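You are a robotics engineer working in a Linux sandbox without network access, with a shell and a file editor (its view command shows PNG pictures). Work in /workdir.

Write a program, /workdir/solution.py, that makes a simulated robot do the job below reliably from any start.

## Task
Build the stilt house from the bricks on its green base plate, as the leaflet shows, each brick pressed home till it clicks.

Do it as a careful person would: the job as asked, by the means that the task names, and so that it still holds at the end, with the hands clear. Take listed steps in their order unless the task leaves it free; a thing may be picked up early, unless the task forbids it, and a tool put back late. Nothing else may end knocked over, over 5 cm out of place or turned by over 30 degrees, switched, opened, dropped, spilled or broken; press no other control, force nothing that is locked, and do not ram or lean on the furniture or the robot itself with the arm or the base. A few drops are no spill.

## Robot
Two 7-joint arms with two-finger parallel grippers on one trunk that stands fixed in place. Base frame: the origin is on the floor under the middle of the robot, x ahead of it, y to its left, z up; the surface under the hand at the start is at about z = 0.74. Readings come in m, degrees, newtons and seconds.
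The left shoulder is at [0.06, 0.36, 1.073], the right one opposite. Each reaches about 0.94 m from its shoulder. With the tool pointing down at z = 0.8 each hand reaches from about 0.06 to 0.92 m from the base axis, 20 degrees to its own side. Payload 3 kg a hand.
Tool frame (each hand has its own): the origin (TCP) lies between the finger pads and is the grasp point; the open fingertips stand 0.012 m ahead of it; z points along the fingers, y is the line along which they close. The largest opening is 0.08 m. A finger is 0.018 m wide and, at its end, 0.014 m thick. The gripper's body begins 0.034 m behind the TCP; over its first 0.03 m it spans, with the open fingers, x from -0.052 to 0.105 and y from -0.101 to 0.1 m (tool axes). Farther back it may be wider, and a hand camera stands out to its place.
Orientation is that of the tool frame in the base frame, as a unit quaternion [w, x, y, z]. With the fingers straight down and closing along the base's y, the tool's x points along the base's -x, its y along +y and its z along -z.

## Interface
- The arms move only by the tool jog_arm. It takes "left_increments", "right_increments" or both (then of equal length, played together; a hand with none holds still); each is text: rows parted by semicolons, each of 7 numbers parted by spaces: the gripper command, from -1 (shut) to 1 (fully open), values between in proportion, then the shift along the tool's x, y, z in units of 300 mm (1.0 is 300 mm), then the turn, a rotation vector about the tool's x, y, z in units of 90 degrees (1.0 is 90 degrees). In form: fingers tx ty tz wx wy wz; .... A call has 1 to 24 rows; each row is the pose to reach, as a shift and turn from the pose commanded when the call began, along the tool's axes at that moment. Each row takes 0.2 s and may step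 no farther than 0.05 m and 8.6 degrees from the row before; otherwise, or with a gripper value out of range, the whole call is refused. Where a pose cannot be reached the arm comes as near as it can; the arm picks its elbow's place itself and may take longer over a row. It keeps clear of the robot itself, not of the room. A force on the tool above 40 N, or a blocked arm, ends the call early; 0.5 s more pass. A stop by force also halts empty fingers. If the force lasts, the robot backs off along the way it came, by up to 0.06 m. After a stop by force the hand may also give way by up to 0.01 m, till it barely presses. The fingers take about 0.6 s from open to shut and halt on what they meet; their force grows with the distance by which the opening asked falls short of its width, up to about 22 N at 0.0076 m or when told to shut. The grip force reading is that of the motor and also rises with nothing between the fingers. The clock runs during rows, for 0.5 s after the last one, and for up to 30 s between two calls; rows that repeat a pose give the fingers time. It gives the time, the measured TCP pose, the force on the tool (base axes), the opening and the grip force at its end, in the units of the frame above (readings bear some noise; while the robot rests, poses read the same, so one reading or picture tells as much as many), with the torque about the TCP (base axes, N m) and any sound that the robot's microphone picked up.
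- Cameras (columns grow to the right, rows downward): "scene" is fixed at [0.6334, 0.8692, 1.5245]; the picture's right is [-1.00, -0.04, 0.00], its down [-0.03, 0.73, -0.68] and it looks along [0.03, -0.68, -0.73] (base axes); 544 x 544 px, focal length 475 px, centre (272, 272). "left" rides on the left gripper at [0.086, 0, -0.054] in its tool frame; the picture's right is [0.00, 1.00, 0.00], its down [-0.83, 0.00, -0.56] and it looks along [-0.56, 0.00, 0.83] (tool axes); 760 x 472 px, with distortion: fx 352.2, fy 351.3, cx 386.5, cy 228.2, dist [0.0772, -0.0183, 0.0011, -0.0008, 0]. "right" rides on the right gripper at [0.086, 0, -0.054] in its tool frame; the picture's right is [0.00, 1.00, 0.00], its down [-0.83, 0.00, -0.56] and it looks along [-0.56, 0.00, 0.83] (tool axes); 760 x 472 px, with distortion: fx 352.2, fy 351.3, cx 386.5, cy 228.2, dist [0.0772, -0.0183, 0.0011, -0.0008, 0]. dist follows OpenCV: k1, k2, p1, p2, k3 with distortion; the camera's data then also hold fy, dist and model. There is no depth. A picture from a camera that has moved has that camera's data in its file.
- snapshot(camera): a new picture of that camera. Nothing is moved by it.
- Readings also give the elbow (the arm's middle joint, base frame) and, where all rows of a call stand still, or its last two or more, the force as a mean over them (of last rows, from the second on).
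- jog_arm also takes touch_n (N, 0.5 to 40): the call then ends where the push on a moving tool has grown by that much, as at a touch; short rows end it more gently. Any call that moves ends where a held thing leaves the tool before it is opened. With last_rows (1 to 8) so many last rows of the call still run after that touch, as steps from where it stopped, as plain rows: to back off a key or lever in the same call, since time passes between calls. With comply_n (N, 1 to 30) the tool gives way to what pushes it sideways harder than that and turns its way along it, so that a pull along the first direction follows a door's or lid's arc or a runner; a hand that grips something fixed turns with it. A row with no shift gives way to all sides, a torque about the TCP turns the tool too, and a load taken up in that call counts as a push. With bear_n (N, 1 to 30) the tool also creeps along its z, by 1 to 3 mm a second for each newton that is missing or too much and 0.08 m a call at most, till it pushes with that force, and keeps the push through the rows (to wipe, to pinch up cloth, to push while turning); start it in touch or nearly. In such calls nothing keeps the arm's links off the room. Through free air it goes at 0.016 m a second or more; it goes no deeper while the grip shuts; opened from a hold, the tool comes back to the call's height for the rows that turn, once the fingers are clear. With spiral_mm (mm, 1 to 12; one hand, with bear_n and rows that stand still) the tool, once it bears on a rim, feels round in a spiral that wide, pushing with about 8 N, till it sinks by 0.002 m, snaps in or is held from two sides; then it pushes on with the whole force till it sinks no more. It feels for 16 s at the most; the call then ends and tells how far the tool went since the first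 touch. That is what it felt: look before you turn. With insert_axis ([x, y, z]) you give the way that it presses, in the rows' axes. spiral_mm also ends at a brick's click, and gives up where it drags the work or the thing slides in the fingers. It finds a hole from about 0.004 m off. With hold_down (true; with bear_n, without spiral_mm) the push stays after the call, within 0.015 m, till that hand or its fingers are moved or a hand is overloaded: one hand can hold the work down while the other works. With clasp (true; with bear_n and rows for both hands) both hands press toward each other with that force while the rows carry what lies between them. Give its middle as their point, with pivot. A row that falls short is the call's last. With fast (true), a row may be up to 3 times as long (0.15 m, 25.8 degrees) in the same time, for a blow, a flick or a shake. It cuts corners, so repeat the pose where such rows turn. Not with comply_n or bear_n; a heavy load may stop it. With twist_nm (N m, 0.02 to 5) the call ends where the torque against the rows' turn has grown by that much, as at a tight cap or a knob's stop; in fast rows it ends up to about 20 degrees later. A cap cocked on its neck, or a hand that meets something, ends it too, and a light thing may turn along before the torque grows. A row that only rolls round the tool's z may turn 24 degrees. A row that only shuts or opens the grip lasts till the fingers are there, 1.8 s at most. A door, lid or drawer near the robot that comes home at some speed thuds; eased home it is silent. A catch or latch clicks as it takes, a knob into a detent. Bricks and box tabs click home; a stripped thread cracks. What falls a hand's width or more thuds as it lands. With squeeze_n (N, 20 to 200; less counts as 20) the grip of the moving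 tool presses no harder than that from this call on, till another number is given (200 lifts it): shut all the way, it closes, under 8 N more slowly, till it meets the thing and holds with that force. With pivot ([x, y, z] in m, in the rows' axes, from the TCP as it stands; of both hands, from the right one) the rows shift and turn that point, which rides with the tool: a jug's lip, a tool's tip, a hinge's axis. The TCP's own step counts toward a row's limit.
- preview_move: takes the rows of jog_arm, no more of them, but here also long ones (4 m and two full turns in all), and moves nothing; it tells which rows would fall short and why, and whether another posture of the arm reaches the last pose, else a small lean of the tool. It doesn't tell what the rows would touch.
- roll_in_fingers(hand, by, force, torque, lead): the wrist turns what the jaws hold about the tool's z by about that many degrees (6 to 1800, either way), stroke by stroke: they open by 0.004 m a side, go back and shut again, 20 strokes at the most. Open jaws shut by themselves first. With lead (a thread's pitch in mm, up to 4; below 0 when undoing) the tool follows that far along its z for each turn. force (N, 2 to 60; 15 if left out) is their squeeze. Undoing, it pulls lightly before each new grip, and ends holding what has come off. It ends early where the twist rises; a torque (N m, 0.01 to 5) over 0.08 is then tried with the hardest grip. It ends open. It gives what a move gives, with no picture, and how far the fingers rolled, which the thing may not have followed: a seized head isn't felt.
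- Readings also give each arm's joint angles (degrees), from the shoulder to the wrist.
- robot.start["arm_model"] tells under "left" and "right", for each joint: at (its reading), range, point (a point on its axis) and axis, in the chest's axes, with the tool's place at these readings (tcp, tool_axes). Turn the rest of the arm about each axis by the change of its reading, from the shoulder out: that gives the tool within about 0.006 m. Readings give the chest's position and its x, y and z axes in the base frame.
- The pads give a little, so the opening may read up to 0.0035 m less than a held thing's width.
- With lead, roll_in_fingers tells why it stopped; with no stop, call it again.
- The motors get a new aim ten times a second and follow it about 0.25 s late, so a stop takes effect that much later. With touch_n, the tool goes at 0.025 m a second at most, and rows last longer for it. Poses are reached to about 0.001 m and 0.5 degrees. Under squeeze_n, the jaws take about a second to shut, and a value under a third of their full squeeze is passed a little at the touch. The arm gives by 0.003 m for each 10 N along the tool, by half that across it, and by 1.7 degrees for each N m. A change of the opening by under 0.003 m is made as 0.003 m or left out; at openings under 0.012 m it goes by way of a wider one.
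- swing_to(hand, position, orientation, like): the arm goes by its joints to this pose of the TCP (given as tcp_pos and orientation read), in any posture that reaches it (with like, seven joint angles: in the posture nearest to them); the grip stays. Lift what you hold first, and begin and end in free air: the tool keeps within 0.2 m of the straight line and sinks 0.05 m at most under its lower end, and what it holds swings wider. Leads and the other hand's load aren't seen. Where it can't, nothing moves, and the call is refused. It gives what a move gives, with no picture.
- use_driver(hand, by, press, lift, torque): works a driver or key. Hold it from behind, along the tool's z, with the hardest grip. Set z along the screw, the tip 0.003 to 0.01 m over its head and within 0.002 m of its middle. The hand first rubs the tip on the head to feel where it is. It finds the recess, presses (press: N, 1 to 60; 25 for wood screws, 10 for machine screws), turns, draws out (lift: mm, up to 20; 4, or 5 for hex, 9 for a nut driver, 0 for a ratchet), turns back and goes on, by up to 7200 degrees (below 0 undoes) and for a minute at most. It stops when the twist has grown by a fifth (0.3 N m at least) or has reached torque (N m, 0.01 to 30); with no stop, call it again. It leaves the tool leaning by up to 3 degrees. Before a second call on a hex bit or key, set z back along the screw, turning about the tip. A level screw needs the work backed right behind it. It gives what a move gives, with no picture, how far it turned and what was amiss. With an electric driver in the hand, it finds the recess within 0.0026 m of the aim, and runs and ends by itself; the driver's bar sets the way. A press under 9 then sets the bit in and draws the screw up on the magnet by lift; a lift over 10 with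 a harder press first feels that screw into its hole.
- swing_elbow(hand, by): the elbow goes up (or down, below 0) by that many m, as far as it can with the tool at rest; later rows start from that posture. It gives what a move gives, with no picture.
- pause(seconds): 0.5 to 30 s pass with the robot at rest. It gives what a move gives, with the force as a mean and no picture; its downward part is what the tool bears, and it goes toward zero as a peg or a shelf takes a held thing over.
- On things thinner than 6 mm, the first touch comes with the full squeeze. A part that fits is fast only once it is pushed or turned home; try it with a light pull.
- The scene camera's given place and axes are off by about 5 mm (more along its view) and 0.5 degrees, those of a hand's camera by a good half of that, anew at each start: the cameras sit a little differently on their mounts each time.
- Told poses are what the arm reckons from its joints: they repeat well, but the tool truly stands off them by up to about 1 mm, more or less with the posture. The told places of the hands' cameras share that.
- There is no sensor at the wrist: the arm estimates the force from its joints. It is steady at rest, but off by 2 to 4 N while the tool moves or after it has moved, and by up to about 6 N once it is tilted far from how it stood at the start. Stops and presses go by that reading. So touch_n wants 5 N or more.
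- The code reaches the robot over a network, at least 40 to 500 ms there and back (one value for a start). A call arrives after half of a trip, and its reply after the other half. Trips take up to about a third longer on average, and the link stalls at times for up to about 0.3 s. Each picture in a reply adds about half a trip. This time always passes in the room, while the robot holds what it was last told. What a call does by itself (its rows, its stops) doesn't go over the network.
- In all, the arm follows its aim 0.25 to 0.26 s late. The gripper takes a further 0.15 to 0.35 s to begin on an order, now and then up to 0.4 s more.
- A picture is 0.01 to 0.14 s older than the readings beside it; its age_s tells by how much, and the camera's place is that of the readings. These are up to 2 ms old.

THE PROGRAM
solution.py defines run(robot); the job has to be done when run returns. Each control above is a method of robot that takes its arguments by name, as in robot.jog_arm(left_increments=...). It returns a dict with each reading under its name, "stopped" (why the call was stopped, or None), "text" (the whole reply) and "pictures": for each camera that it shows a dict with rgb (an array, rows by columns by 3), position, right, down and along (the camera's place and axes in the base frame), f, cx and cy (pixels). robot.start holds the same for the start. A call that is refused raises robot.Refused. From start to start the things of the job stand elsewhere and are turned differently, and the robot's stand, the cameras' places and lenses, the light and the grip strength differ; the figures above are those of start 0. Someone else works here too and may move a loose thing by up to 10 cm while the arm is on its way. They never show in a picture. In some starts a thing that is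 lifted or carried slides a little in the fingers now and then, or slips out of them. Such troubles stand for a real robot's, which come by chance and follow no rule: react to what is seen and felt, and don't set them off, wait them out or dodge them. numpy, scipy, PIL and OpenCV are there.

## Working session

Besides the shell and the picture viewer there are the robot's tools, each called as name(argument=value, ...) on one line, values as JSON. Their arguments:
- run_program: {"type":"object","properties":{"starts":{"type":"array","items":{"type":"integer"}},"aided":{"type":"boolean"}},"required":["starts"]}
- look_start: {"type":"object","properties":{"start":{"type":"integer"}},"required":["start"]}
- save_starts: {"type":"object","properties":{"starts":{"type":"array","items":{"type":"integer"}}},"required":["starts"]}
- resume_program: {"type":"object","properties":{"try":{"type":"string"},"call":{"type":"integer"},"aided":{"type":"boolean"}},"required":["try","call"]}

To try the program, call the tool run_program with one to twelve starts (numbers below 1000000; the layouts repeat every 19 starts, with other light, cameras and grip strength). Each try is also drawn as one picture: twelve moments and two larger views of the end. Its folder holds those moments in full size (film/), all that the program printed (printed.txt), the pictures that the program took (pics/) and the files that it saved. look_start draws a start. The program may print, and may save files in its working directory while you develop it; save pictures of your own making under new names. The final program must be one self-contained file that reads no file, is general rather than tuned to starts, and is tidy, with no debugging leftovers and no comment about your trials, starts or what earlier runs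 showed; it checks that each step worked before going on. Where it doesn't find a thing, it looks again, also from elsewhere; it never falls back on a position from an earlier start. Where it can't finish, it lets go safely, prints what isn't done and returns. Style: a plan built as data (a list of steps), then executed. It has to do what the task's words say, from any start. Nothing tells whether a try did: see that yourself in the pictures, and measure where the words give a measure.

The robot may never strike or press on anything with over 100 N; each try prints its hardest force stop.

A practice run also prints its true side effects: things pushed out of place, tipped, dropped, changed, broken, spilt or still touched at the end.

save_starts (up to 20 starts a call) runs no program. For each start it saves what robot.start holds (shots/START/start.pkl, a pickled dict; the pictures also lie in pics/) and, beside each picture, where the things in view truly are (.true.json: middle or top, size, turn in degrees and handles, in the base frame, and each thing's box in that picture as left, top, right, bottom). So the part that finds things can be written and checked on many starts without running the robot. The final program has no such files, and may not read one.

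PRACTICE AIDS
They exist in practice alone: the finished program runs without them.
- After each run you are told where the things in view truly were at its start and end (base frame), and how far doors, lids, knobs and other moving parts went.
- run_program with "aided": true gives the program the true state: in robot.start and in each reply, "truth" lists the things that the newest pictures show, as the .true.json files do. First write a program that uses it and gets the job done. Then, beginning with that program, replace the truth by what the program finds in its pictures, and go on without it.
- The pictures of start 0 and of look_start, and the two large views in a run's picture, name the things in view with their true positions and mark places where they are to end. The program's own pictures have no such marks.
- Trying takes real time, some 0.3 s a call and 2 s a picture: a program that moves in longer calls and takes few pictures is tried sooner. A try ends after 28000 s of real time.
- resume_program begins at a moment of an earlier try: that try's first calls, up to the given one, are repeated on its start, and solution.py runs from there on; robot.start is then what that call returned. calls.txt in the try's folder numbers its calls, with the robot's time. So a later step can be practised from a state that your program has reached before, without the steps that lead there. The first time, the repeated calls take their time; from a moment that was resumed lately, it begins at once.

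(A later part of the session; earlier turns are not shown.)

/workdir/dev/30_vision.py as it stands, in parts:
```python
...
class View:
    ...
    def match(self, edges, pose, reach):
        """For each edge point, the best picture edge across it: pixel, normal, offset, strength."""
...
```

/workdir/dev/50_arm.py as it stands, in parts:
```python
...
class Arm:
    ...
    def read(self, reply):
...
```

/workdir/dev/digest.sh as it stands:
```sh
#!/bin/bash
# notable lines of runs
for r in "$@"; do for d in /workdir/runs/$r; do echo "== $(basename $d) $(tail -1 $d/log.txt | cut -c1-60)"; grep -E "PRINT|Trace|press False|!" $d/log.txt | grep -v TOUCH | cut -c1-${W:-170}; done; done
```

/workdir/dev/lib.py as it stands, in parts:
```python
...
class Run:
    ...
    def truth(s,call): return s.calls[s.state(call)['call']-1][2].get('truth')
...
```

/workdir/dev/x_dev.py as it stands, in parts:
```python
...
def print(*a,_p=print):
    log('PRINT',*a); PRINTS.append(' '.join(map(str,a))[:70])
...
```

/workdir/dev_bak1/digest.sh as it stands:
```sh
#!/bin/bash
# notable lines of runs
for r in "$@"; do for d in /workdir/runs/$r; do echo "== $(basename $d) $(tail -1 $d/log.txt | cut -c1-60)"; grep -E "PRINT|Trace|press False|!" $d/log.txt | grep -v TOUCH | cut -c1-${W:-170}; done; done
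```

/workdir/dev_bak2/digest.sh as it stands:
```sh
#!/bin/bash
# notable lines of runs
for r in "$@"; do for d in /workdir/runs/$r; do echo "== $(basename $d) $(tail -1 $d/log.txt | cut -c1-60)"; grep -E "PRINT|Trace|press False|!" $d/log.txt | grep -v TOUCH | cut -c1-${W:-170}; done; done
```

```bash
cd /workdir && dev/digest.sh '018*' | cut -c1-220; for s in 38 39 41; do echo == $s; python3 dev/story.py 018_start$s; done
```

```text
== 018_start21  689 1425.2 END cpu 305 built 11
 284  508.4    !  ['left hand out of reach, approached as far as the arm can: row 8 (row 8: joint 1 at its end (1 is at the shoulder); short by 0.02 m and 0.0 degrees)'] 
 284  508.4 PRINT Looking again: the left arm fell short.
 319  594.4    !  ['left hand out of reach, approached as far as the arm can: row 12 (row 12: joint 1 at its end (1 is at the shoulder); short by 0.026 m and 6.0 degrees)
 319  594.4 PRINT Looking again: the left arm refused to move: row 1 steps farther than a row can; nothing moved.
 349  656.7    !  ['left hand out of reach, approached as far as the arm can: row 6 (row 6: joint 1 at its end (1 is at the shoulder); short by 0.027 m and 1.0 degrees)']
 349  656.7 PRINT Looking again: the left arm fell short.
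 465  858.7    !  ['left hand out of reach, approached as far as the arm can: row 5 (row 5: joint 1, 7 at its end (1 is at the shoulder); short by 0.028 m and 1.0 degrees
 465  858.7 PRINT Looking again: the left arm fell short.
 527  976.8    !  ['left hand out of reach, approached as far as the arm can: row 9 (row 9: joint 1 at its end (1 is at the shoulder); short by 0.009 m and 7.0 degrees)']
 527  976.8 PRINT Looking again: the left arm fell short.
 546 1019.0    !  ['left hand out of reach, approached as far as the arm can: row 8 (row 8: joint 1 at its end (1 is at the shoulder); short by 0.019 m and 1.0 degrees)']
 546 1019.0 PRINT Looking again: the left arm fell short.
 551 1032.0    !  ['left hand out of reach, approached as far as the arm can: row 13 (row 13: joint 1, 7 at its end (1 is at the shoulder); short by 0.02 m and 8.0 degree
 551 1032.0 PRINT Looking again: the left arm fell short.
 556 1046.1    !  ['left hand out of reach, approached as far as the arm can: row 13 (row 13: joint 1, 7 at its end (1 is at the shoulder); short by 0.019 m and 8.0 degre
 556 1046.1 PRINT Looking again: the left arm fell short.
 561 1060.5    !  ['left hand out of reach, approached as far as the arm can: row 13 (row 13: joint 1, 7 at its end (1 is at the shoulder); short by 0.015 m and 8.0 degre
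 561 1060.5 PRINT Looking again: the left arm fell short.
 566 1074.5    !  ['left hand out of reach, approached as far as the arm can: row 13 (row 13: joint 1, 7 at its end (1 is at the shoulder); short by 0.015 m and 8.0 degre
 566 1074.5 PRINT Looking again: the left arm fell short.
 571 1089.0    !  ['left hand out of reach, approached as far as the arm can: row 13 (row 13: joint 1, 7 at its end (1 is at the shoulder); short by 0.015 m and 8.0 degre
 571 1089.0 PRINT Looking again: the left arm fell short.
 576 1103.0    !  ['left hand out of reach, approached as far as the arm can: row 13 (row 13: joint 1, 7 at its end (1 is at the shoulder); short by 0.015 m and 8.0 degre
 576 1103.0 PRINT Looking again: the left arm fell short.
 581 1117.7    !  ['left hand out of reach, approached as far as the arm can: row 13 (row 13: joint 1, 7 at its end (1 is at the shoulder); short by 0.015 m and 8.0 degre
 581 1117.7 PRINT Looking again: the left arm fell short.
 586 1132.1    !  ['left hand out of reach, approached as far as the arm can: row 13 (row 13: joint 1, 7 at its end (1 is at the shoulder); short by 0.015 m and 8.0 degre
 586 1132.1 PRINT Looking again: the left arm fell short.
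 591 1146.2    !  ['left hand out of reach, approached as far as the arm can: row 13 (row 13: joint 1, 7 at its end (1 is at the shoulder); short by 0.015 m and 8.0 degre
 591 1146.2 PRINT Looking again: the left arm fell short.
 596 1160.6    !  ['left hand out of reach, approached as far as the arm can: row 13 (row 13: joint 1, 7 at its end (1 is at the shoulder); short by 0.015 m and 8.0 degre
 596 1160.6 PRINT Looking again: the left arm fell short.
 601 1175.1    !  ['left hand out of reach, approached as far as the arm can: row 13 (row 13: joint 1, 7 at its end (1 is at the shoulder); short by 0.015 m and 8.0 degre
 601 1175.1 PRINT Looking again: the left arm fell short.
 606 1189.1    !  ['left hand out of reach, approached as far as the arm can: row 13 (row 13: joint 1, 7 at its end (1 is at the shoulder); short by 0.015 m and 8.0 degre
 606 1189.1 PRINT Looking again: the left arm fell short.
 611 1203.5    !  ['left hand out of reach, approached as far as the arm can: row 13 (row 13: joint 1, 7 at its end (1 is at the shoulder); short by 0.015 m and 8.0 degre
 611 1203.5 PRINT Looking again: the left arm fell short.
 616 1218.4    !  ['left hand out of reach, approached as far as the arm can: row 13 (row 13: joint 1, 7 at its end (1 is at the shoulder); short by 0.015 m and 8.0 degre
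 616 1218.4 PRINT Looking again: the left arm fell short.
 621 1232.1    !  ['left hand out of reach, approached as far as the arm can: row 13 (row 13: joint 1, 7 at its end (1 is at the shoulder); short by 0.015 m and 8.0 degre
 621 1232.1 PRINT Looking again: the left arm fell short.
 626 1246.5    !  ['left hand out of reach, approached as far as the arm can: row 13 (row 13: joint 1, 7 at its end (1 is at the shoulder); short by 0.015 m and 8.0 degre
 626 1246.5 PRINT Looking again: the left arm fell short.
 631 1260.6    !  ['left hand out of reach, approached as far as the arm can: row 13 (row 13: joint 1, 7 at its end (1 is at the shoulder); short by 0.015 m and 8.0 degre
 631 1260.6 PRINT Looking again: the left arm fell short.
 636 1274.2    !  ['left hand out of reach, approached as far as the arm can: row 13 (row 13: joint 1, 7 at its end (1 is at the shoulder); short by 0.015 m and 8.0 degre
 636 1274.2 PRINT Looking again: the left arm fell short.
 641 1288.3    !  ['left hand out of reach, approached as far as the arm can: row 13 (row 13: joint 1, 7 at its end (1 is at the shoulder); short by 0.015 m and 8.0 degre
 641 1288.3 PRINT Looking again: the left arm fell short.
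 646 1302.1    !  ['left hand out of reach, approached as far as the arm can: row 13 (row 13: joint 1, 7 at its end (1 is at the shoulder); short by 0.015 m and 8.0 degre
 646 1302.1 PRINT Looking again: the left arm fell short.
 651 1316.5    !  ['left hand out of reach, approached as far as the arm can: row 13 (row 13: joint 1, 7 at its end (1 is at the shoulder); short by 0.015 m and 8.0 degre
 651 1316.5 PRINT Looking again: the left arm fell short.
 656 1330.4    !  ['left hand out of reach, approached as far as the arm can: row 13 (row 13: joint 1, 7 at its end (1 is at the shoulder); short by 0.015 m and 8.0 degre
 656 1330.4 PRINT Looking again: the left arm fell short.
 661 1344.6    !  ['left hand out of reach, approached as far as the arm can: row 13 (row 13: joint 1, 7 at its end (1 is at the shoulder); short by 0.015 m and 8.0 degre
 661 1344.6 PRINT Looking again: the left arm fell short.
 666 1358.8    !  ['left hand out of reach, approached as far as the arm can: row 13 (row 13: joint 1, 7 at its end (1 is at the shoulder); short by 0.015 m and 8.0 degre
 666 1358.8 PRINT Looking again: the left arm fell short.
 671 1373.0    !  ['left hand out of reach, approached as far as the arm can: row 13 (row 13: joint 1, 7 at its end (1 is at the shoulder); short by 0.015 m and 8.0 degre
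 671 1373.0 PRINT Looking again: the left arm fell short.
 676 1387.5    !  ['left hand out of reach, approached as far as the arm can: row 13 (row 13: joint 1, 7 at its end (1 is at the shoulder); short by 0.015 m and 8.0 degre
 676 1387.5 PRINT Looking again: the left arm fell short.
 681 1402.7    !  ['left hand out of reach, approached as far as the arm can: row 13 (row 13: joint 1, 7 at its end (1 is at the shoulder); short by 0.015 m and 8.0 degre
 681 1402.7 PRINT Looking again: the left arm fell short.
 686 1416.9    !  ['left hand out of reach, approached as far as the arm can: row 13 (row 13: joint 1, 7 at its end (1 is at the shoulder); short by 0.015 m and 8.0 degre
 686 1416.9 PRINT Looking again: the left arm fell short.
 687 1418.2    !  ['left hand out of reach, approached as far as the arm can: row 2 (row 2: joint 1, 7 at its end (1 is at the shoulder); short by 0.006 m and 4.0 degrees
 687 1418.2 PRINT While withdrawing, the left arm fell short.
 689 1425.2 PRINT Not done: white two-by-six brick at (0, -2) in storey 3.
 689 1425.2 PRINT Not done: red two-by-three sloped brick at (-1.5, 2) in storey 4.
 689 1425.2 PRINT Not done: red two-by-three sloped brick at (1.5, 2) in storey 4.
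 689 1425.2 PRINT Not done: red two-by-three sloped brick at (-1.5, -2) in storey 4.
 689 1425.2 PRINT Not done: red two-by-three sloped brick at (1.5, -2) in storey 4.
 689 1425.2 PRINT Not done: brown two-by-six brick at (0, 0) in storey 5.
== 018_start38  555 1117.2 END cpu 96 built 17
  87  193.7 PRINT Looking again: the brown round brick is not where it was.
 555 1117.2 PRINT The stilt house is built.
== 018_start39  632 1080.2 END cpu 112 built 17
  98  192.1    ! stopped in row 5 (right hand): the held thing left the tool [] [0.6259, -0.296, 0.809] [0.7, -1.5, 0.1] 0.0
  98  192.1 PRINT Looking again: the brown round brick slipped out of the fingers.
 459  807.6    ! stopped in row 1 (left hand): the force on the tool passed its limit at 40 N (the readings are from after the stop) ['heard: click'] [0.6409, 0.0503, 0.8
 632 1080.2 PRINT The stilt house is built.
== 018_start40  699 1091.9 END cpu 113 built 17
 119  210.1   press False 7/-0.3 10/-2.6 10/-2.7 4/-2.7 end 19.3 drift [ 0.49  0.2   2.7  -0.   -0.11 -0.  ]
 125  214.6 PRINT proud False clicked False
 186  302.1   press False 7/-0.2 10/-0.4 16/-0.6 18/-3.0 22/-3.0 4/-3.0 end 18.8 drift [-1.07 -0.08  3.01  0.24 -0.08 -0.57]
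 192  307.5 PRINT proud False clicked False
 285  500.7    !  ['heard: click, click'] [0.7007, -0.0349, 0.7966] [-1.9, 0.8, 18.8] 0.0308
 466  757.5   press False 9/0.1 16/0.0 19/0.1 22/-0.2 29/-0.2 32/-0.2 31/-0.2 36/-0.2 4/0.1 end 22.6 drift [-0.2  -0.6  -0.1  -0.16  0.   -0.16]
 482  772.1   press False 6/-0.4 8/-2.8 12/-3.3 5/-3.3 end 18.4 drift [ 0.02 -0.1   3.3  -0.08  0.08  0.  ]
 488  776.9 PRINT proud False clicked False
 551  877.8   press False 8/-0.3 14/-0.4 17/-0.5 21/-1.2 22/-3.3 24/-3.3 4/-3.4 end 19.8 drift [-0.1   0.21  3.4  -0.16 -0.16  0.  ]
 557  882.7 PRINT proud False clicked False
 642 1016.2    !  ['heard: click, click'] [0.702, -0.0113, 0.8557] [-1.0, -0.5, 19.9] 0.0306
 699 1091.9 PRINT The stilt house is built.
== 018_start41  595 1004.4 END cpu 96 built 17
 118  232.6   press False 8/-0.4 12/-3.2 14/-3.2 5/-3.1 end 18.9 drift [ 0.36 -1.07  3.1  -0.09 -0.07  0.  ]
 390  696.1    ! stopped in row 2 (left hand): the force on the tool passed its limit at 40 N (the readings are from after the stop) ['heard: click'] [0.7816, 0.1003, 0.8
 523  891.9 PRINT Looking again: the red two-by-three sloped brick is not where it was.
 595 1004.4 PRINT The stilt house is built.
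== 018_start44  586  949.4 END cpu 100 built 17
 586  949.4 PRINT The stilt house is built.
== 018_start48  624 1028.7 END cpu 133 built 17
  99  194.5   press False 8/-0.4 8/-2.7 10/-2.9 3/-2.9 end 19.2 drift [-0.1   0.    2.9   0.32  0.01  0.  ]
 105  199.8 PRINT proud False clicked False
 624 1028.7 PRINT The stilt house is built.
== 018_start54  638  976.6 END cpu 115 built 17
 638  976.6 PRINT The stilt house is built.
== 38
34 attach l brr4 | 83 relay r brr4 (.728,-.148,.751 y5 l0) -> (.659,.084,.752 y8 l0) tilt 0
87 new [brr4(.784,-.137,.751 y91 l0)] gone [brr4]
87 !! the brown round brick is not where it was.
92 relay r brr4 (.785,-.094,.751 y9 l0) -> (.659,.084,.752 y8 l0) tilt 0
102 attach l brr4 | 126 relay r brr4 (.783,-.138,.752 y91 l0) -> (.659,.084,.752 y98 l0) tilt 0
137 attach l brr4 | 165 attach l orb12 | 230 attach l yeb12 | 278 relay l res2 (.704,.045,.753 y-83 l0) -> (.705,.049,.752 y53 l0) tilt 15
288 attach l res2 | 318 relay r res2 (.782,-.028,.753 y93 l0) -> (.740,-.001,.752 y53 l0) tilt 15
330 attach l res2 | 357 attach l whb12 | 411 attach l res3 | 492 drag l res3 (.772,.046,.753 y-79 l0) -> (.756,.030,.753 y-79 l0) tilt 15
502 attach l res3 | 529 attach l brb12 | 555 !! The stilt house is built.
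555 END cpu 96 | 
== 39
34 drag l grb100 (.757,-.072,.755 y-102 l0) -> (.690,-.024,.755 y-102 l0) tilt 15
46 attach l brr4 | 68 attach r brr4 | 98 ! stopped in row 5 (right hand): the held thing left the tool [] [0.6259, -0.296, 0.809] [
98 !! the brown round brick slipped out of the fingers.
103 new [brr4(.616,-.367,.755 y68 l0)]
103 attach r brr4 | 129 relay l brr4 (.854,.272,.756 y74 l0) -> (.826,.274,.755 y77 l0) tilt 15
141 attach l brr4 | 164 attach r orb12 | 192 drag l orb12 (.876,.100,.756 y78 l0) -> (.779,-.068,.756 y78 l0) tilt 35
211 new [orb12(.784,-.043,.755 y77 l0)] gone [orb12]
211 relay r orb12 (.784,-.043,.755 y77 l0) -> (.768,-.052,.755 y77 l0) tilt 15
223 attach r orb12 | 269 attach r yeb12 | 295 relay l whb12 (.822,.173,.756 y78 l0) -> (.655,-.126,.755 y77 l0) tilt 0
307 relay l res3 (.764,.217,.756 y-102 l0) -> (.781,-.055,.755 y167 l0) tilt 15
317 drag l yeb12 (.903,.223,.755 y77 l0) -> (.821,.223,.755 y77 l0) tilt 35
332 attach l yeb12 | 361 attach r res2 | 410 attach r whb12 | 435 attach l whb12 | 459 ! stopped in row 1 (left hand): the force on the tool passed its limit at 40 N (the readin
463 attach r res3 | 510 attach l res3 | 550 relay l res3 (.747,.132,.755 y79 l0) -> (.730,.153,.755 y77 l0) tilt 15
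561 attach l res3 | 599 attach r brb12 | 632 !! The stilt house is built.
632 END cpu 11 | 
== 41
34 drag l grb100 (.769,.103,.743 y-91 l0) -> (.749,.113,.743 y-91 l0) tilt 15
44 attach l brr4 | 89 relay r brr4 (.759,-.194,.743 y-0 l0) -> (.704,.003,.744 y-1 l0) tilt 0
100 attach l brr4 | 124 attach r brr4 | 148 relay r orb12 (.699,-.136,.743 y86 l0) -> (.627,.197,.744 y88 l0) tilt 15
159 attach l orb12 | 186 drag l orb12 (.850,.297,.744 y89 l0) -> (.829,.291,.744 y89 l0) tilt 15
196 attach l orb12 | 219 relay r yeb12 (.630,-.200,.744 y88 l0) -> (.627,.170,.744 y88 l0) tilt 0
230 attach l yeb12 | 260 drag l yeb12 (.853,.422,.743 y88 l0) -> (.832,.428,.743 y88 l0) tilt 15
270 attach l yeb12 | 297 relay l res2 (.701,-.041,.744 y-92 l0) -> (.690,-.024,.744 y43 l0) tilt 15
307 attach l res2 | 330 relay r res2 (.767,-.126,.744 y84 l0) -> (.703,-.051,.744 y-136 l0) tilt 0
341 attach l res2 | 370 attach l whb12 | 390 ! stopped in row 2 (left hand): the force on the tool passed its limit at 40 N (the readin
394 attach l whb12 | 423 attach l res3 | 519 attach r res3 | 523 new [res3(.780,-.103,.745 y-89 l0)] gone [res3]
523 !! the red two-by-three sloped brick is not where it was.
528 attach r res3 | 566 attach l brb12 | 595 !! The stilt house is built.
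595 END cpu 96 | 
```

```bash
cd /workdir && python3 dev/story.py 018_start40; python3 - <<'E'
exec(open('/workdir/dev/lib.py').read())
R=Run('018_start40')
for a,b in ((110,126),(176,192),(280,288),(476,488),(636,645)):
    for i in range(a,b):
        n,kw,r=R.calls[i-1]
        if n!='jog_arm':
            print(i,n, r['text'].partition('heard:')[2][:30]); continue
        s='left' if 'left_increments' in kw else 'right'
        print(i,r['time_s'],s[0],r[s+'_tcp_pos'],r[s+'_force'],r[s+'_opening'],r['text'].partition('heard:')[2][:30].strip())
    print()
print(R.truth(125))
E
```

```text
36 drag l grb100 (.778,-.034,.752 y-101 l0) -> (.718,-.034,.752 y-101 l0) tilt 15
47 attach r brr4 | 96 attach l brr4 | 125 !! proud False clicked False
125 relay l brr4 (.868,.311,.752 y-15 l0) -> (.755,.090,.752 y-11 l0) tilt 15
135 attach l brr4 | 160 attach r orb12 | 192 !! proud False clicked False
192 relay l res3 (.764,.170,.752 y79 l0) -> (.711,.141,.752 y78 l0) tilt 0
203 relay l res3 (.781,.253,.752 y-101 l0) -> (.790,.322,.752 y-101 l0) tilt 0
214 relay r res3 (.711,.141,.752 y78 l0) -> (.819,-.190,.752 y78 l0) tilt 15
227 relay l whb12 (.711,.229,.752 y76 l0) -> (.669,.136,.752 y78 l0) tilt 0
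238 drag l whb12 (.840,.212,.753 y79 l0) -> (.717,.245,.753 y79 l0) tilt 15
252 drag l orb12 (.895,.137,.751 y78 l0) -> (.797,.137,.751 y78 l0) tilt 35
267 attach l orb12 | 291 attach r yeb12 | 321 drag l yeb12 (.920,.261,.751 y78 l0) -> (.823,.261,.751 y78 l0) tilt 35
337 relay l whb12 (.668,.136,.752 y78 l0) -> (.766,.144,.752 y78 l0) tilt 0
347 relay l yeb12 (.824,.262,.751 y78 l0) -> (.676,.107,.752 y78 l0) tilt 0
357 attach r yeb12 | 387 attach r res2 | 488 !! proud False clicked False
488 relay l whb12 (.766,.144,.752 y78 l0) -> (.676,.107,.752 y78 l0) tilt 0
499 attach r whb12 | 525 attach l whb12 | 557 !! proud False clicked False
557 attach r res3 | 609 drag l res3 (.732,.329,.750 y-99 l0) -> (.721,.319,.750 y-99 l0) tilt 15
620 attach l res3 | 671 attach l brb12 | 699 !! The stilt house is built.
699 END cpu 11 | 
110 201.2 l [0.7009, -0.0046, 0.784] [-1.8, -0.1, 0.0] 0.0302 
111 202.2 l [0.7002, -0.0039, 0.7839] [-0.2, -0.2, 0.1] 0.0302 
112 203.2 l [0.7002, -0.0039, 0.7837] [-0.2, 0.0, 0.1] 0.0302 
113 204.4 l [0.7002, -0.0039, 0.7811] [-1.5, -0.2, 2.2] 0.0302 
114 pause 
115 snapshot 
116 206.9 l [0.7003, -0.004, 0.7808] [-3.0, 0.7, 6.8] 0.0302 
117 208.1 l [0.7007, -0.004, 0.7785] [-2.9, -0.3, 9.5] 0.0302 
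118 209.1 l [0.7006, -0.004, 0.7784] [-1.3, -0.8, 9.9] 0.0302 
119 210.1 l [0.7007, -0.0041, 0.7784] [-3.5, -0.1, 3.6] 0.0302 
120 pause 
121 snapshot 
122 212.7 l [0.701, -0.0043, 0.7775] [-1.4, 0.0, -0.3] 0.0452 
123 213.5 l [0.7003, -0.004, 0.8072] [-0.3, -0.3, -0.6] 0.0452 
124 pause 
125 snapshot 

176 291.5 r [0.7642, -0.0352, 0.8021] [-0.5, 1.7, -1.5] 0.0308 
177 292.5 r [0.7643, -0.0352, 0.8023] [-0.5, 1.7, -1.4] 0.0308 
178 293.7 r [0.7646, -0.0351, 0.8004] [0.1, -0.1, 2.3] 0.0308 
179 pause 
180 snapshot 
181 296.3 r [0.7649, -0.0349, 0.8002] [0.0, -1.3, 6.7] 0.0308 
182 297.5 r [0.7648, -0.0349, 0.8] [2.5, -0.1, 10.4] 0.0308 
183 298.7 r [0.7649, -0.0349, 0.7998] [0.7, 2.6, 16.5] 0.0308 
184 299.9 r [0.7646, -0.0349, 0.7974] [2.7, 2.4, 17.8] 0.0308 
185 300.8 r [0.7646, -0.0349, 0.7974] [0.4, 1.6, 21.6] 0.0308 
186 302.1 r [0.7647, -0.034, 0.7974] [-1.0, 1.4, 3.6] 0.0308 
187 pause 
188 snapshot 
189 304.9 r [0.7645, -0.0341, 0.7963] [-0.2, 2.0, -0.9] 0.0458 
190 306.4 r [0.7647, -0.0349, 0.8251] [-0.3, 2.0, 0.4] 0.0458 
191 pause 

280 pause 
281 snapshot 
282 497.1 l [0.7005, -0.0351, 0.8004] [-1.8, 1.3, 8.7] 0.0308 
283 498.3 l [0.7004, -0.0351, 0.8001] [-4.1, 2.6, 14.1] 0.0308 
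284 499.5 l [0.7006, -0.0351, 0.7992] [-5.1, 1.0, 17.6] 0.0308 
285 500.7 l [0.7007, -0.0349, 0.7966] [-1.9, 0.8, 18.8] 0.0308 click, click
286 501.7 l [0.7007, -0.0349, 0.7966] [0.3, -0.2, 19.6] 0.0308 
287 502.9 l [0.7008, -0.035, 0.7966] [-2.2, 0.6, 5.0] 0.0308 

476 766.5 r [0.7324, -0.0671, 0.8386] [0.4, 0.4, 1.3] 0.0308 
477 pause 
478 snapshot 
479 769.0 r [0.7323, -0.0672, 0.8381] [-0.1, 1.2, 6.0] 0.0308 
480 770.2 r [0.7323, -0.0672, 0.8357] [1.7, 1.4, 8.3] 0.0308 
481 771.1 r [0.7323, -0.0671, 0.8352] [1.3, -0.7, 12.0] 0.0308 
482 772.1 r [0.7325, -0.0671, 0.8352] [1.0, -0.9, 4.7] 0.0308 
483 pause 
484 snapshot 
485 775.0 r [0.7323, -0.067, 0.8342] [0.1, 1.7, -1.5] 0.0458 
486 775.8 r [0.7327, -0.0676, 0.8635] [1.3, 0.9, -0.6] 0.0458 
487 pause 

636 1010.0 l [0.7022, -0.0114, 0.8593] [-0.9, -0.4, 1.3] 0.0306 
637 pause 
638 snapshot 
639 1012.6 l [0.7019, -0.0113, 0.8589] [-1.4, 0.8, 8.7] 0.0306 
640 1013.8 l [0.7022, -0.0113, 0.8586] [-3.1, 0.0, 12.7] 0.0306 
641 1015.0 l [0.7023, -0.0114, 0.8583] [-2.2, -0.6, 17.1] 0.0306 
642 1016.2 l [0.702, -0.0113, 0.8557] [-1.0, -0.5, 19.9] 0.0306 click, click
643 1017.1 l [0.702, -0.0113, 0.8556] [-0.4, 0.3, 21.3] 0.0306 
644 1018.3 l [0.7019, -0.0112, 0.8556] [-2.9, 0.1, 5.3] 0.0306 

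[{'name': 'green base plate', 'centre': [0.733, -0.036, 0.758], 'size': [0.16, 0.16, 0.011], 'yaw': -90.0, 'tilt': 0, 'foot_top_z': [0.753, 0.763]}, {'name': 'brown round brick', 'centre': [0.765, -0.068, 0.771], 'size': [0.032, 0.032, 0.023], 'yaw': 90.0, 'tilt': 0, 'foot_top_z': [0.759, 0.782]}, {'name': 'brown round brick', 'centre': [0.869, 0.311, 0.764], 'size': [0.032, 0.032, 0.023], 'yaw': -105.0, 'tilt': 0, 'foot_top_z': [0.753, 0.776]}, {'name': 'brown round brick', 'centre': [0.701, -0.004, 0.772], 'size': [0.032, 0.032, 0.023], 'yaw': -90.0, 'tilt': 0, 'foot_top_z': [0.76, 0.783]}, {'name': 'brown round brick', 'centre': [0.765, -0.004, 0.771], 'size': [0.032, 0.032, 0.023], 'yaw': -90.0, 'tilt': 0, 'foot_top_z': [0.759, 0.783]}, {'name': 'orange two-by-six brick', 'centre': [0.894, 0.138, 0.764], 'size': [0.096, 0.032, 0.023], 'yaw': 79.0, 'tilt': 0, 'foot_top_z': [0.753, 0.776]}, {'name': 'orange two-by-six brick', 'centre': [0.665, -0.259, 0.764], 'size': [0.096, 0.032, 0.023], 'yaw': -104.0, 'tilt': 0, 'foot_top_z': [0.753, 0.776]}, {'name': 'yellow two-by-six brick', 'centre': [0.92, 0.261, 0.764], 'size': [0.096, 0.032, 0.023], 'yaw': -102.0, 'tilt': 0, 'foot_top_z': [0.753, 0.776]}, {'name': 'yellow two-by-six brick', 'centre': [0.586, -0.309, 0.764], 'size': [0.096, 0.032, 0.023], 'yaw': 78.0, 'tilt': 0, 'foot_top_z': [0.753, 0.776]}, {'name': 'red two-by-two sloped brick', 'centre': [0.734, -0.262, 0.764], 'size': [0.032, 0.032, 0.023], 'yaw': 73.0, 'tilt': 0, 'foot_top_z': [0.753, 0.776]}, {'name': 'red two-by-two sloped brick', 'centre': [0.685, -0.167, 0.764], 'size': [0.032, 0.032, 0.023], 'yaw': -103.0, 'tilt': 0, 'foot_top_z': [0.753, 0.776]}, {'name': 'white two-by-six brick', 'centre': [0.841, 0.212, 0.764], 'size': [0.096, 0.032, 0.023], 'yaw':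 -101.0, 'tilt': 0, 'foot_top_z': [0.753, 0.776]}, {'name': 'white two-by-six brick', 'centre': [0.711, 0.229, 0.764], 'size': [0.096, 0.032, 0.023], 'yaw': -104.0, 'tilt': 0, 'foot_top_z': [0.753, 0.776]}, {'name': 'red two-by-three sloped brick', 'centre': [0.782, 0.254, 0.764], 'size': [0.048, 0.032, 0.023], 'yaw': -101.0, 'tilt': 0, 'foot_top_z': [0.753, 0.776]}, {'name': 'red two-by-three sloped brick', 'centre': [0.765, 0.17, 0.764], 'size': [0.048, 0.032, 0.023], 'yaw': 80.0, 'tilt': 0, 'foot_top_z': [0.753, 0.776]}, {'name': 'red two-by-three sloped brick', 'centre': [0.732, 0.329, 0.764], 'size': [0.048, 0.032, 0.023], 'yaw': -100.0, 'tilt': 0, 'foot_top_z': [0.753, 0.776]}]
```

```bash
cd /workdir && cat dev/x_dev.py; cat > tmp/clicks.py <<'E'
exec(open('/workdir/dev/lib.py').read())
for d in sorted(sum([glob.glob('runs/'+p) for p in sys.argv[1:]],[])):
    try: R=Run(os.path.basename(d))
    except Exception as e: continue
    ev=[]
    for i,(n,kw,r) in enumerate(R.calls,1):
        if r and 'heard:' in r['text']:
            h=r['text'].partition('heard:')[2].split('\n')[0].strip()
            ev.append((i,h))
    log=open(d+'/log.txt').read().split('\n')
    for l in log:
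        m=re.match(r'\s*(\d+)\s+[\d.]+\s+press False (.*?) (end|drift)',l)
        if m: ev.append((int(m[1]),'NO['+m[2]+']'))
    ev.sort()
    print(d, [l.split('END')[1] for l in log if 'END' in l], 'clicks',sum(h.count('click') for i,h in ev), 'pops',sum(h.count('pop') for i,h in ev))
    print('   ',' '.join('.' if h=='click' else f'{i}:{h}' for i,h in ev))
E
python3 tmp/clicks.py '010*' '012*' '016*' '018*'
```

```text
# ---- development logging (not part of the final program)
import pickle, time, traceback, copy, zlib
np.set_printoptions(precision=3, suppress=True, linewidth=220)
cv2.setNumThreads(1)
LOG=[]; CALLS=[]; STATES=[]; NOW=[0]; B=[None]
def mm(v): return np.r_[v[:3]*1000,v[3:]].round(2)
def log(*a): LOG.append(f"{len(CALLS):4d} {NOW[0]:6.1f} "+" ".join(map(str,a)))
def extra(r):
    known = ('time_s','left_','right_','chest','left joints','right joints','stops so far')
    return [l for l in r['text'].split('\n') if l and not l.startswith(known)]
def short(p): return p.colour[:2]+p.form[0]+str(len(p.studs) if p.form!='slope' else round(p.half[0]/.008))
def where(pose): return f"({pose[0,3]:.4f},{pose[1,3]:.4f},{pose[2,3]:.4f} y{yaw_of(pose):.1f} l{lean_of(pose):.1f})"
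class Proxy:
    def __init__(s,robot): s.r=robot; s.start=robot.start; s.Refused=robot.Refused
    def __getattr__(s,name):
        def call(**kw):
            r=getattr(s.r,name)(**kw)
            k={a:b for a,b in r.items() if a!='pictures'}
            k['pictures']={c:{a:b for a,b in p.items() if a!='rgb'} for c,p in r.get('pictures',{}).items()}
            CALLS.append((name,kw,k)); NOW[0]=r.get('time_s',NOW[0])
            if name!='snapshot' and (extra(r) or r['stopped']):
                side='left' if 'left_increments' in kw else 'right'
                if extra(r)!=['heard: click']: log('   !',(r['stopped'] or '').replace('the force on the tool changed by as much as was asked','TOUCH').split('; the commanded')[0],[e for e in extra(r) if str(r['stopped']) not in e],r[side+'_tcp_pos'],r[side+'_force'],r[side+'_opening'])
            return r
        return call
def spy(cls,name,after=None,before=None):
    raw=cls.__dict__[name]; static=isinstance(raw,staticmethod); f=raw.__func__ if static else raw
    def g(*a,**k):
        c=before(*a,**k) if before else None
        t=time.process_time()
        try: r=f(*a,**k)
        except Setback as e:
            if not getattr(e,'told',0): log('SETBACK in',name,e); e.told=1
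            raise
        if after: after(r,c,time.process_time()-t,*a,**k)
        return r
    setattr(cls,name,staticmethod(g) if static else g)
def pack(t): return None if t is None else (t.part.name,t.pose.copy(),[(p.name,s) for p,s in t.parts])
def keep(r,c,t,arm):
    S=B[0].scene
    STATES.append(dict(call=len(CALLS),side=arm.side,pose=arm.pose,opening=arm.opening,correction=arm.correction,load=pack(arm.load),house=pack(S.house),loose=[pack(b) for b in S.loose],ground=S.ground,frame=S.frame,corners=S.corners))
spy(Arm,'look',keep)
spy(Builder,'__init__',lambda r,c,t,b,robot:B.__setitem__(0,b))
spy(Builder,'calibrate',lambda r,c,t,b,arm:log('calibrated',arm.side,mm(to_vector(arm.correction)),where(b.scene.house.pose)))
_he=hand_eye
def hand_eye(*a):
    r=_he(*a); log('hand_eye err',round(r[2]*1000,2)); return r
spy(Scene,'update',lambda r,c,t,S,view,*a,**k:log(f'  update {t:.1f}s seen',len(r),'loose',len(S.loose),'missing',[short(p) for p in S.missing()],'new',[short(b.part)+(where(b.pose) if c and len(S.loose)-len(c)<3 else '') for b in S.loose if b not in c],'gone',[short(b.part) for b in c if b not in S.loose]),lambda S,*a,**k:list(S.loose))
spy(Builder,'make',None,lambda b,m:log('MOVE',m.action,m.arm.side,short(m.thing.part),where(m.thing.pose),'->',where(m.goal),'tilt',round(lean_of(m.thing.pose@m.hold@DOWN)),'wrist',[round(m.arm.wrist(p@m.hold)) for p in (m.thing.pose,m.goal)],'slack',[round(m.arm.slack(p@m.hold)*1000) for p in (m.thing.pose,m.goal)]))
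FITS=[]
spy(View,'fit',lambda r,c,t,*a,**k:FITS.append(round(float(r.support),2)))
def sighted(r,c,t,b,arm,brick,seat):
    rel=mm(to_vector(inverse(b.scene.house.pose@seat)@arm.pose@brick.pose))
    STATES[-1].update(seat=seat,rel=rel)
    d=(arm.pose@brick.pose-b.scene.house.pose@seat)[:3,3]@arm.pose[:3,:3]*1000
    log('  sight',short(brick.part),'rel',rel,'tool',d[:2].round(2),'aside',round(r[0]*1000,2),'dH',mm(to_vector(brick.pose@inverse(c[0])))[[0,2,4]],'dP',mm(to_vector(inverse(c[1])@b.scene.house.pose))[[0,1,2,5]],FITS[:4])
spy(Builder,'sight',sighted,lambda b,arm,brick,seat:(FITS.clear() or brick.pose,b.scene.house.pose))
def pressed(r,c,t,arm,seat,limit):
    r=arm.clicked
    rs=[x[2] for x in CALLS[c[0]:]]; s=arm.side
    log('  press',r,' '.join(f"{x[s+'_force'][2]:.0f}{'*' if 'click' in x['text'] else ''}/{(x[s+'_tcp_pos'][2]-c[1][2,3])*1000:.1f}" for x in rs),'end',round((arm.pose-seat)[2,3]*1000,1),'drift',mm(to_vector(inverse(c[1])@arm.pose)))
spy(Builder,'press',pressed,lambda arm,seat,limit:(len(CALLS),arm.pose))
spy(Builder,'stands_proud',lambda r,c,t,b,arm,*a:(r or not arm.clicked) and log('PRINT proud',r,'clicked',arm.clicked))
def dragged(r,c,t,b,m):
    s=m.arm.side; log('  dragF',[(x[2][s+'_force'][2],x[2][s+'_tcp_pos'][2]) for x in CALLS[c:] if 'touch_n' in x[1]])
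spy(Builder,'drag',dragged,lambda *a:len(CALLS))
_run=run
def print(*a,_p=print):
    log('PRINT',*a); PRINTS.append(' '.join(map(str,a))[:70])
PRINTS=[]
import builtins
def run(robot):
    t0=time.time()
    try: _run(Proxy(robot))
    except Exception: log(traceback.format_exc()); builtins.print(traceback.format_exc()[-200:])
    finally:
        log('END cpu',round(time.process_time()),'built',len(B[0].scene.house.parts)-1 if B[0].scene.house else None); builtins.print(LOG[-1],len(PRINTS),PRINTS[-1:])
        open('log.txt','w').write('\n'.join(LOG)+'\n'); pickle.dump((robot.start,CALLS,STATES),open('log.pkl','wb'))
runs/010_start0 [' cpu 79 built 17'] clicks 17 pops 1
    . . . . . . . . . . . . . . 494:NO[11/-0.3 16/-0.4 21/-0.4 27/-0.5 30/-0.6 31/-1.3 32/-1.4 33/-1.5 40/-6.9 4*/-6.8] 494:click, pop . .
runs/010_start1 [' cpu 32 built 5'] clicks 5 pops 0
    . . . . .
runs/010_start2 [' cpu 86 built 7'] clicks 7 pops 0
    . . . . . . .
runs/010_start3 [' cpu 84 built 0'] clicks 0 pops 0
    
runs/010_start4 [' cpu 54 built 9'] clicks 9 pops 0
    . . . . . . . . .
runs/010_start7 [' cpu 79 built 17'] clicks 17 pops 0
    . . . . . . . . . . . . . . . . .
runs/012_start1 [' cpu 49 built 5'] clicks 5 pops 0
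    . . . . .
runs/012_start2 [' cpu 146 built 17'] clicks 17 pops 0
    . . . . . . . . . . . . . . . . .
runs/012_start3 [' cpu 132 built 17'] clicks 17 pops 0
    . . . . . . . . . . . . . . . . .
runs/012_start4 [' cpu 92 built 17'] clicks 17 pops 0
    . . . . . . . . . . . . . . . . .
runs/012_start5 [' cpu 115 built 17'] clicks 17 pops 0
    . . . . . . . . . . . . . . . . .
runs/012_start6 [' cpu 56 built 5'] clicks 5 pops 0
    . . . . .
runs/012_start8 [' cpu 74 built 17'] clicks 17 pops 0
    . . . . . . . . . . . . . . . . .
runs/012_start9 [' cpu 99 built 17'] clicks 17 pops 0
    . . . . . . . . . . . . . . . . .
runs/016_start14 [' cpu 86 built 17'] clicks 17 pops 0
    . . . . . . . . . . . . . . . . .
runs/016_start15 [' cpu 101 built 17'] clicks 17 pops 0
    . . . . . . . . . . . . . . . . .
runs/016_start16 [' cpu 93 built 17'] clicks 17 pops 0
    . . . . . . . . . . . . . . . . .
runs/016_start18 [' cpu 94 built 17'] clicks 17 pops 0
    . . . . . . . . . . . . . . . . .
runs/016_start20 [' cpu 135 built 17'] clicks 17 pops 0
    . . . . . . . . . . . . . . . . .
runs/016_start21 [' cpu 111 built 11'] clicks 11 pops 0
    . . . . . . . . . . .
runs/016_start25 [' cpu 88 built 17'] clicks 17 pops 0
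    . . . . . . . . . . . . . . . . .
runs/016_start29 [' cpu 111 built 17'] clicks 17 pops 0
    . . . . . . . . . . . . . . . . .
runs/016_start30 [' cpu 122 built 17'] clicks 17 pops 0
    . . . . . . . . . . . . . . . . .
runs/016_start31 [' cpu 74 built 17'] clicks 18 pops 1
    64:click, pop . . . . . . . . . . . . . . . . .
runs/018_start21 [' cpu 305 built 11'] clicks 11 pops 0
    . . . . . . . . . . .
runs/018_start38 [' cpu 96 built 17'] clicks 17 pops 0
    . . . . . . . . . . . . . . . . .
runs/018_start39 [' cpu 112 built 17'] clicks 17 pops 0
    . . . . . . . . . . . . . . . . .
runs/018_start40 [' cpu 113 built 17'] clicks 16 pops 0
    . . 119:NO[7/-0.3 10/-2.6 10/-2.7 4/-2.7] . 186:NO[7/-0.2 10/-0.4 16/-0.6 18/-3.0 22/-3.0 4/-3.0] 285:click, click . . . . 466:NO[9/0.1 16/0.0 19/0.1 22/-0.2 29/-0.2 32/-0.2 31/-0.2 36/-0.2 4/0.1] 482:NO[6/-0.4 8/-2.8 12/-3.3 5/-3.3] . 551:NO[8/-0.3 14/-0.4 17/-0.5 21/-1.2 22/-3.3 24/-3.3 4/-3.4] . . 642:click, click . .
runs/018_start41 [' cpu 96 built 17'] clicks 17 pops 0
    . . 118:NO[8/-0.4 12/-3.2 14/-3.2 5/-3.1] . . . . . . . . . . . . . . .
runs/018_start44 [' cpu 100 built 17'] clicks 17 pops 0
    . . . . . . . . . . . . . . . . .
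runs/018_start48 [' cpu 133 built 17'] clicks 17 pops 0
    . 99:NO[8/-0.4 8/-2.7 10/-2.9 3/-2.9] . . . . . . . . . . . . . . . .
runs/018_start54 [' cpu 115 built 17'] clicks 17 pops 0
    . . . . . . . . . . . . . . . . .
```

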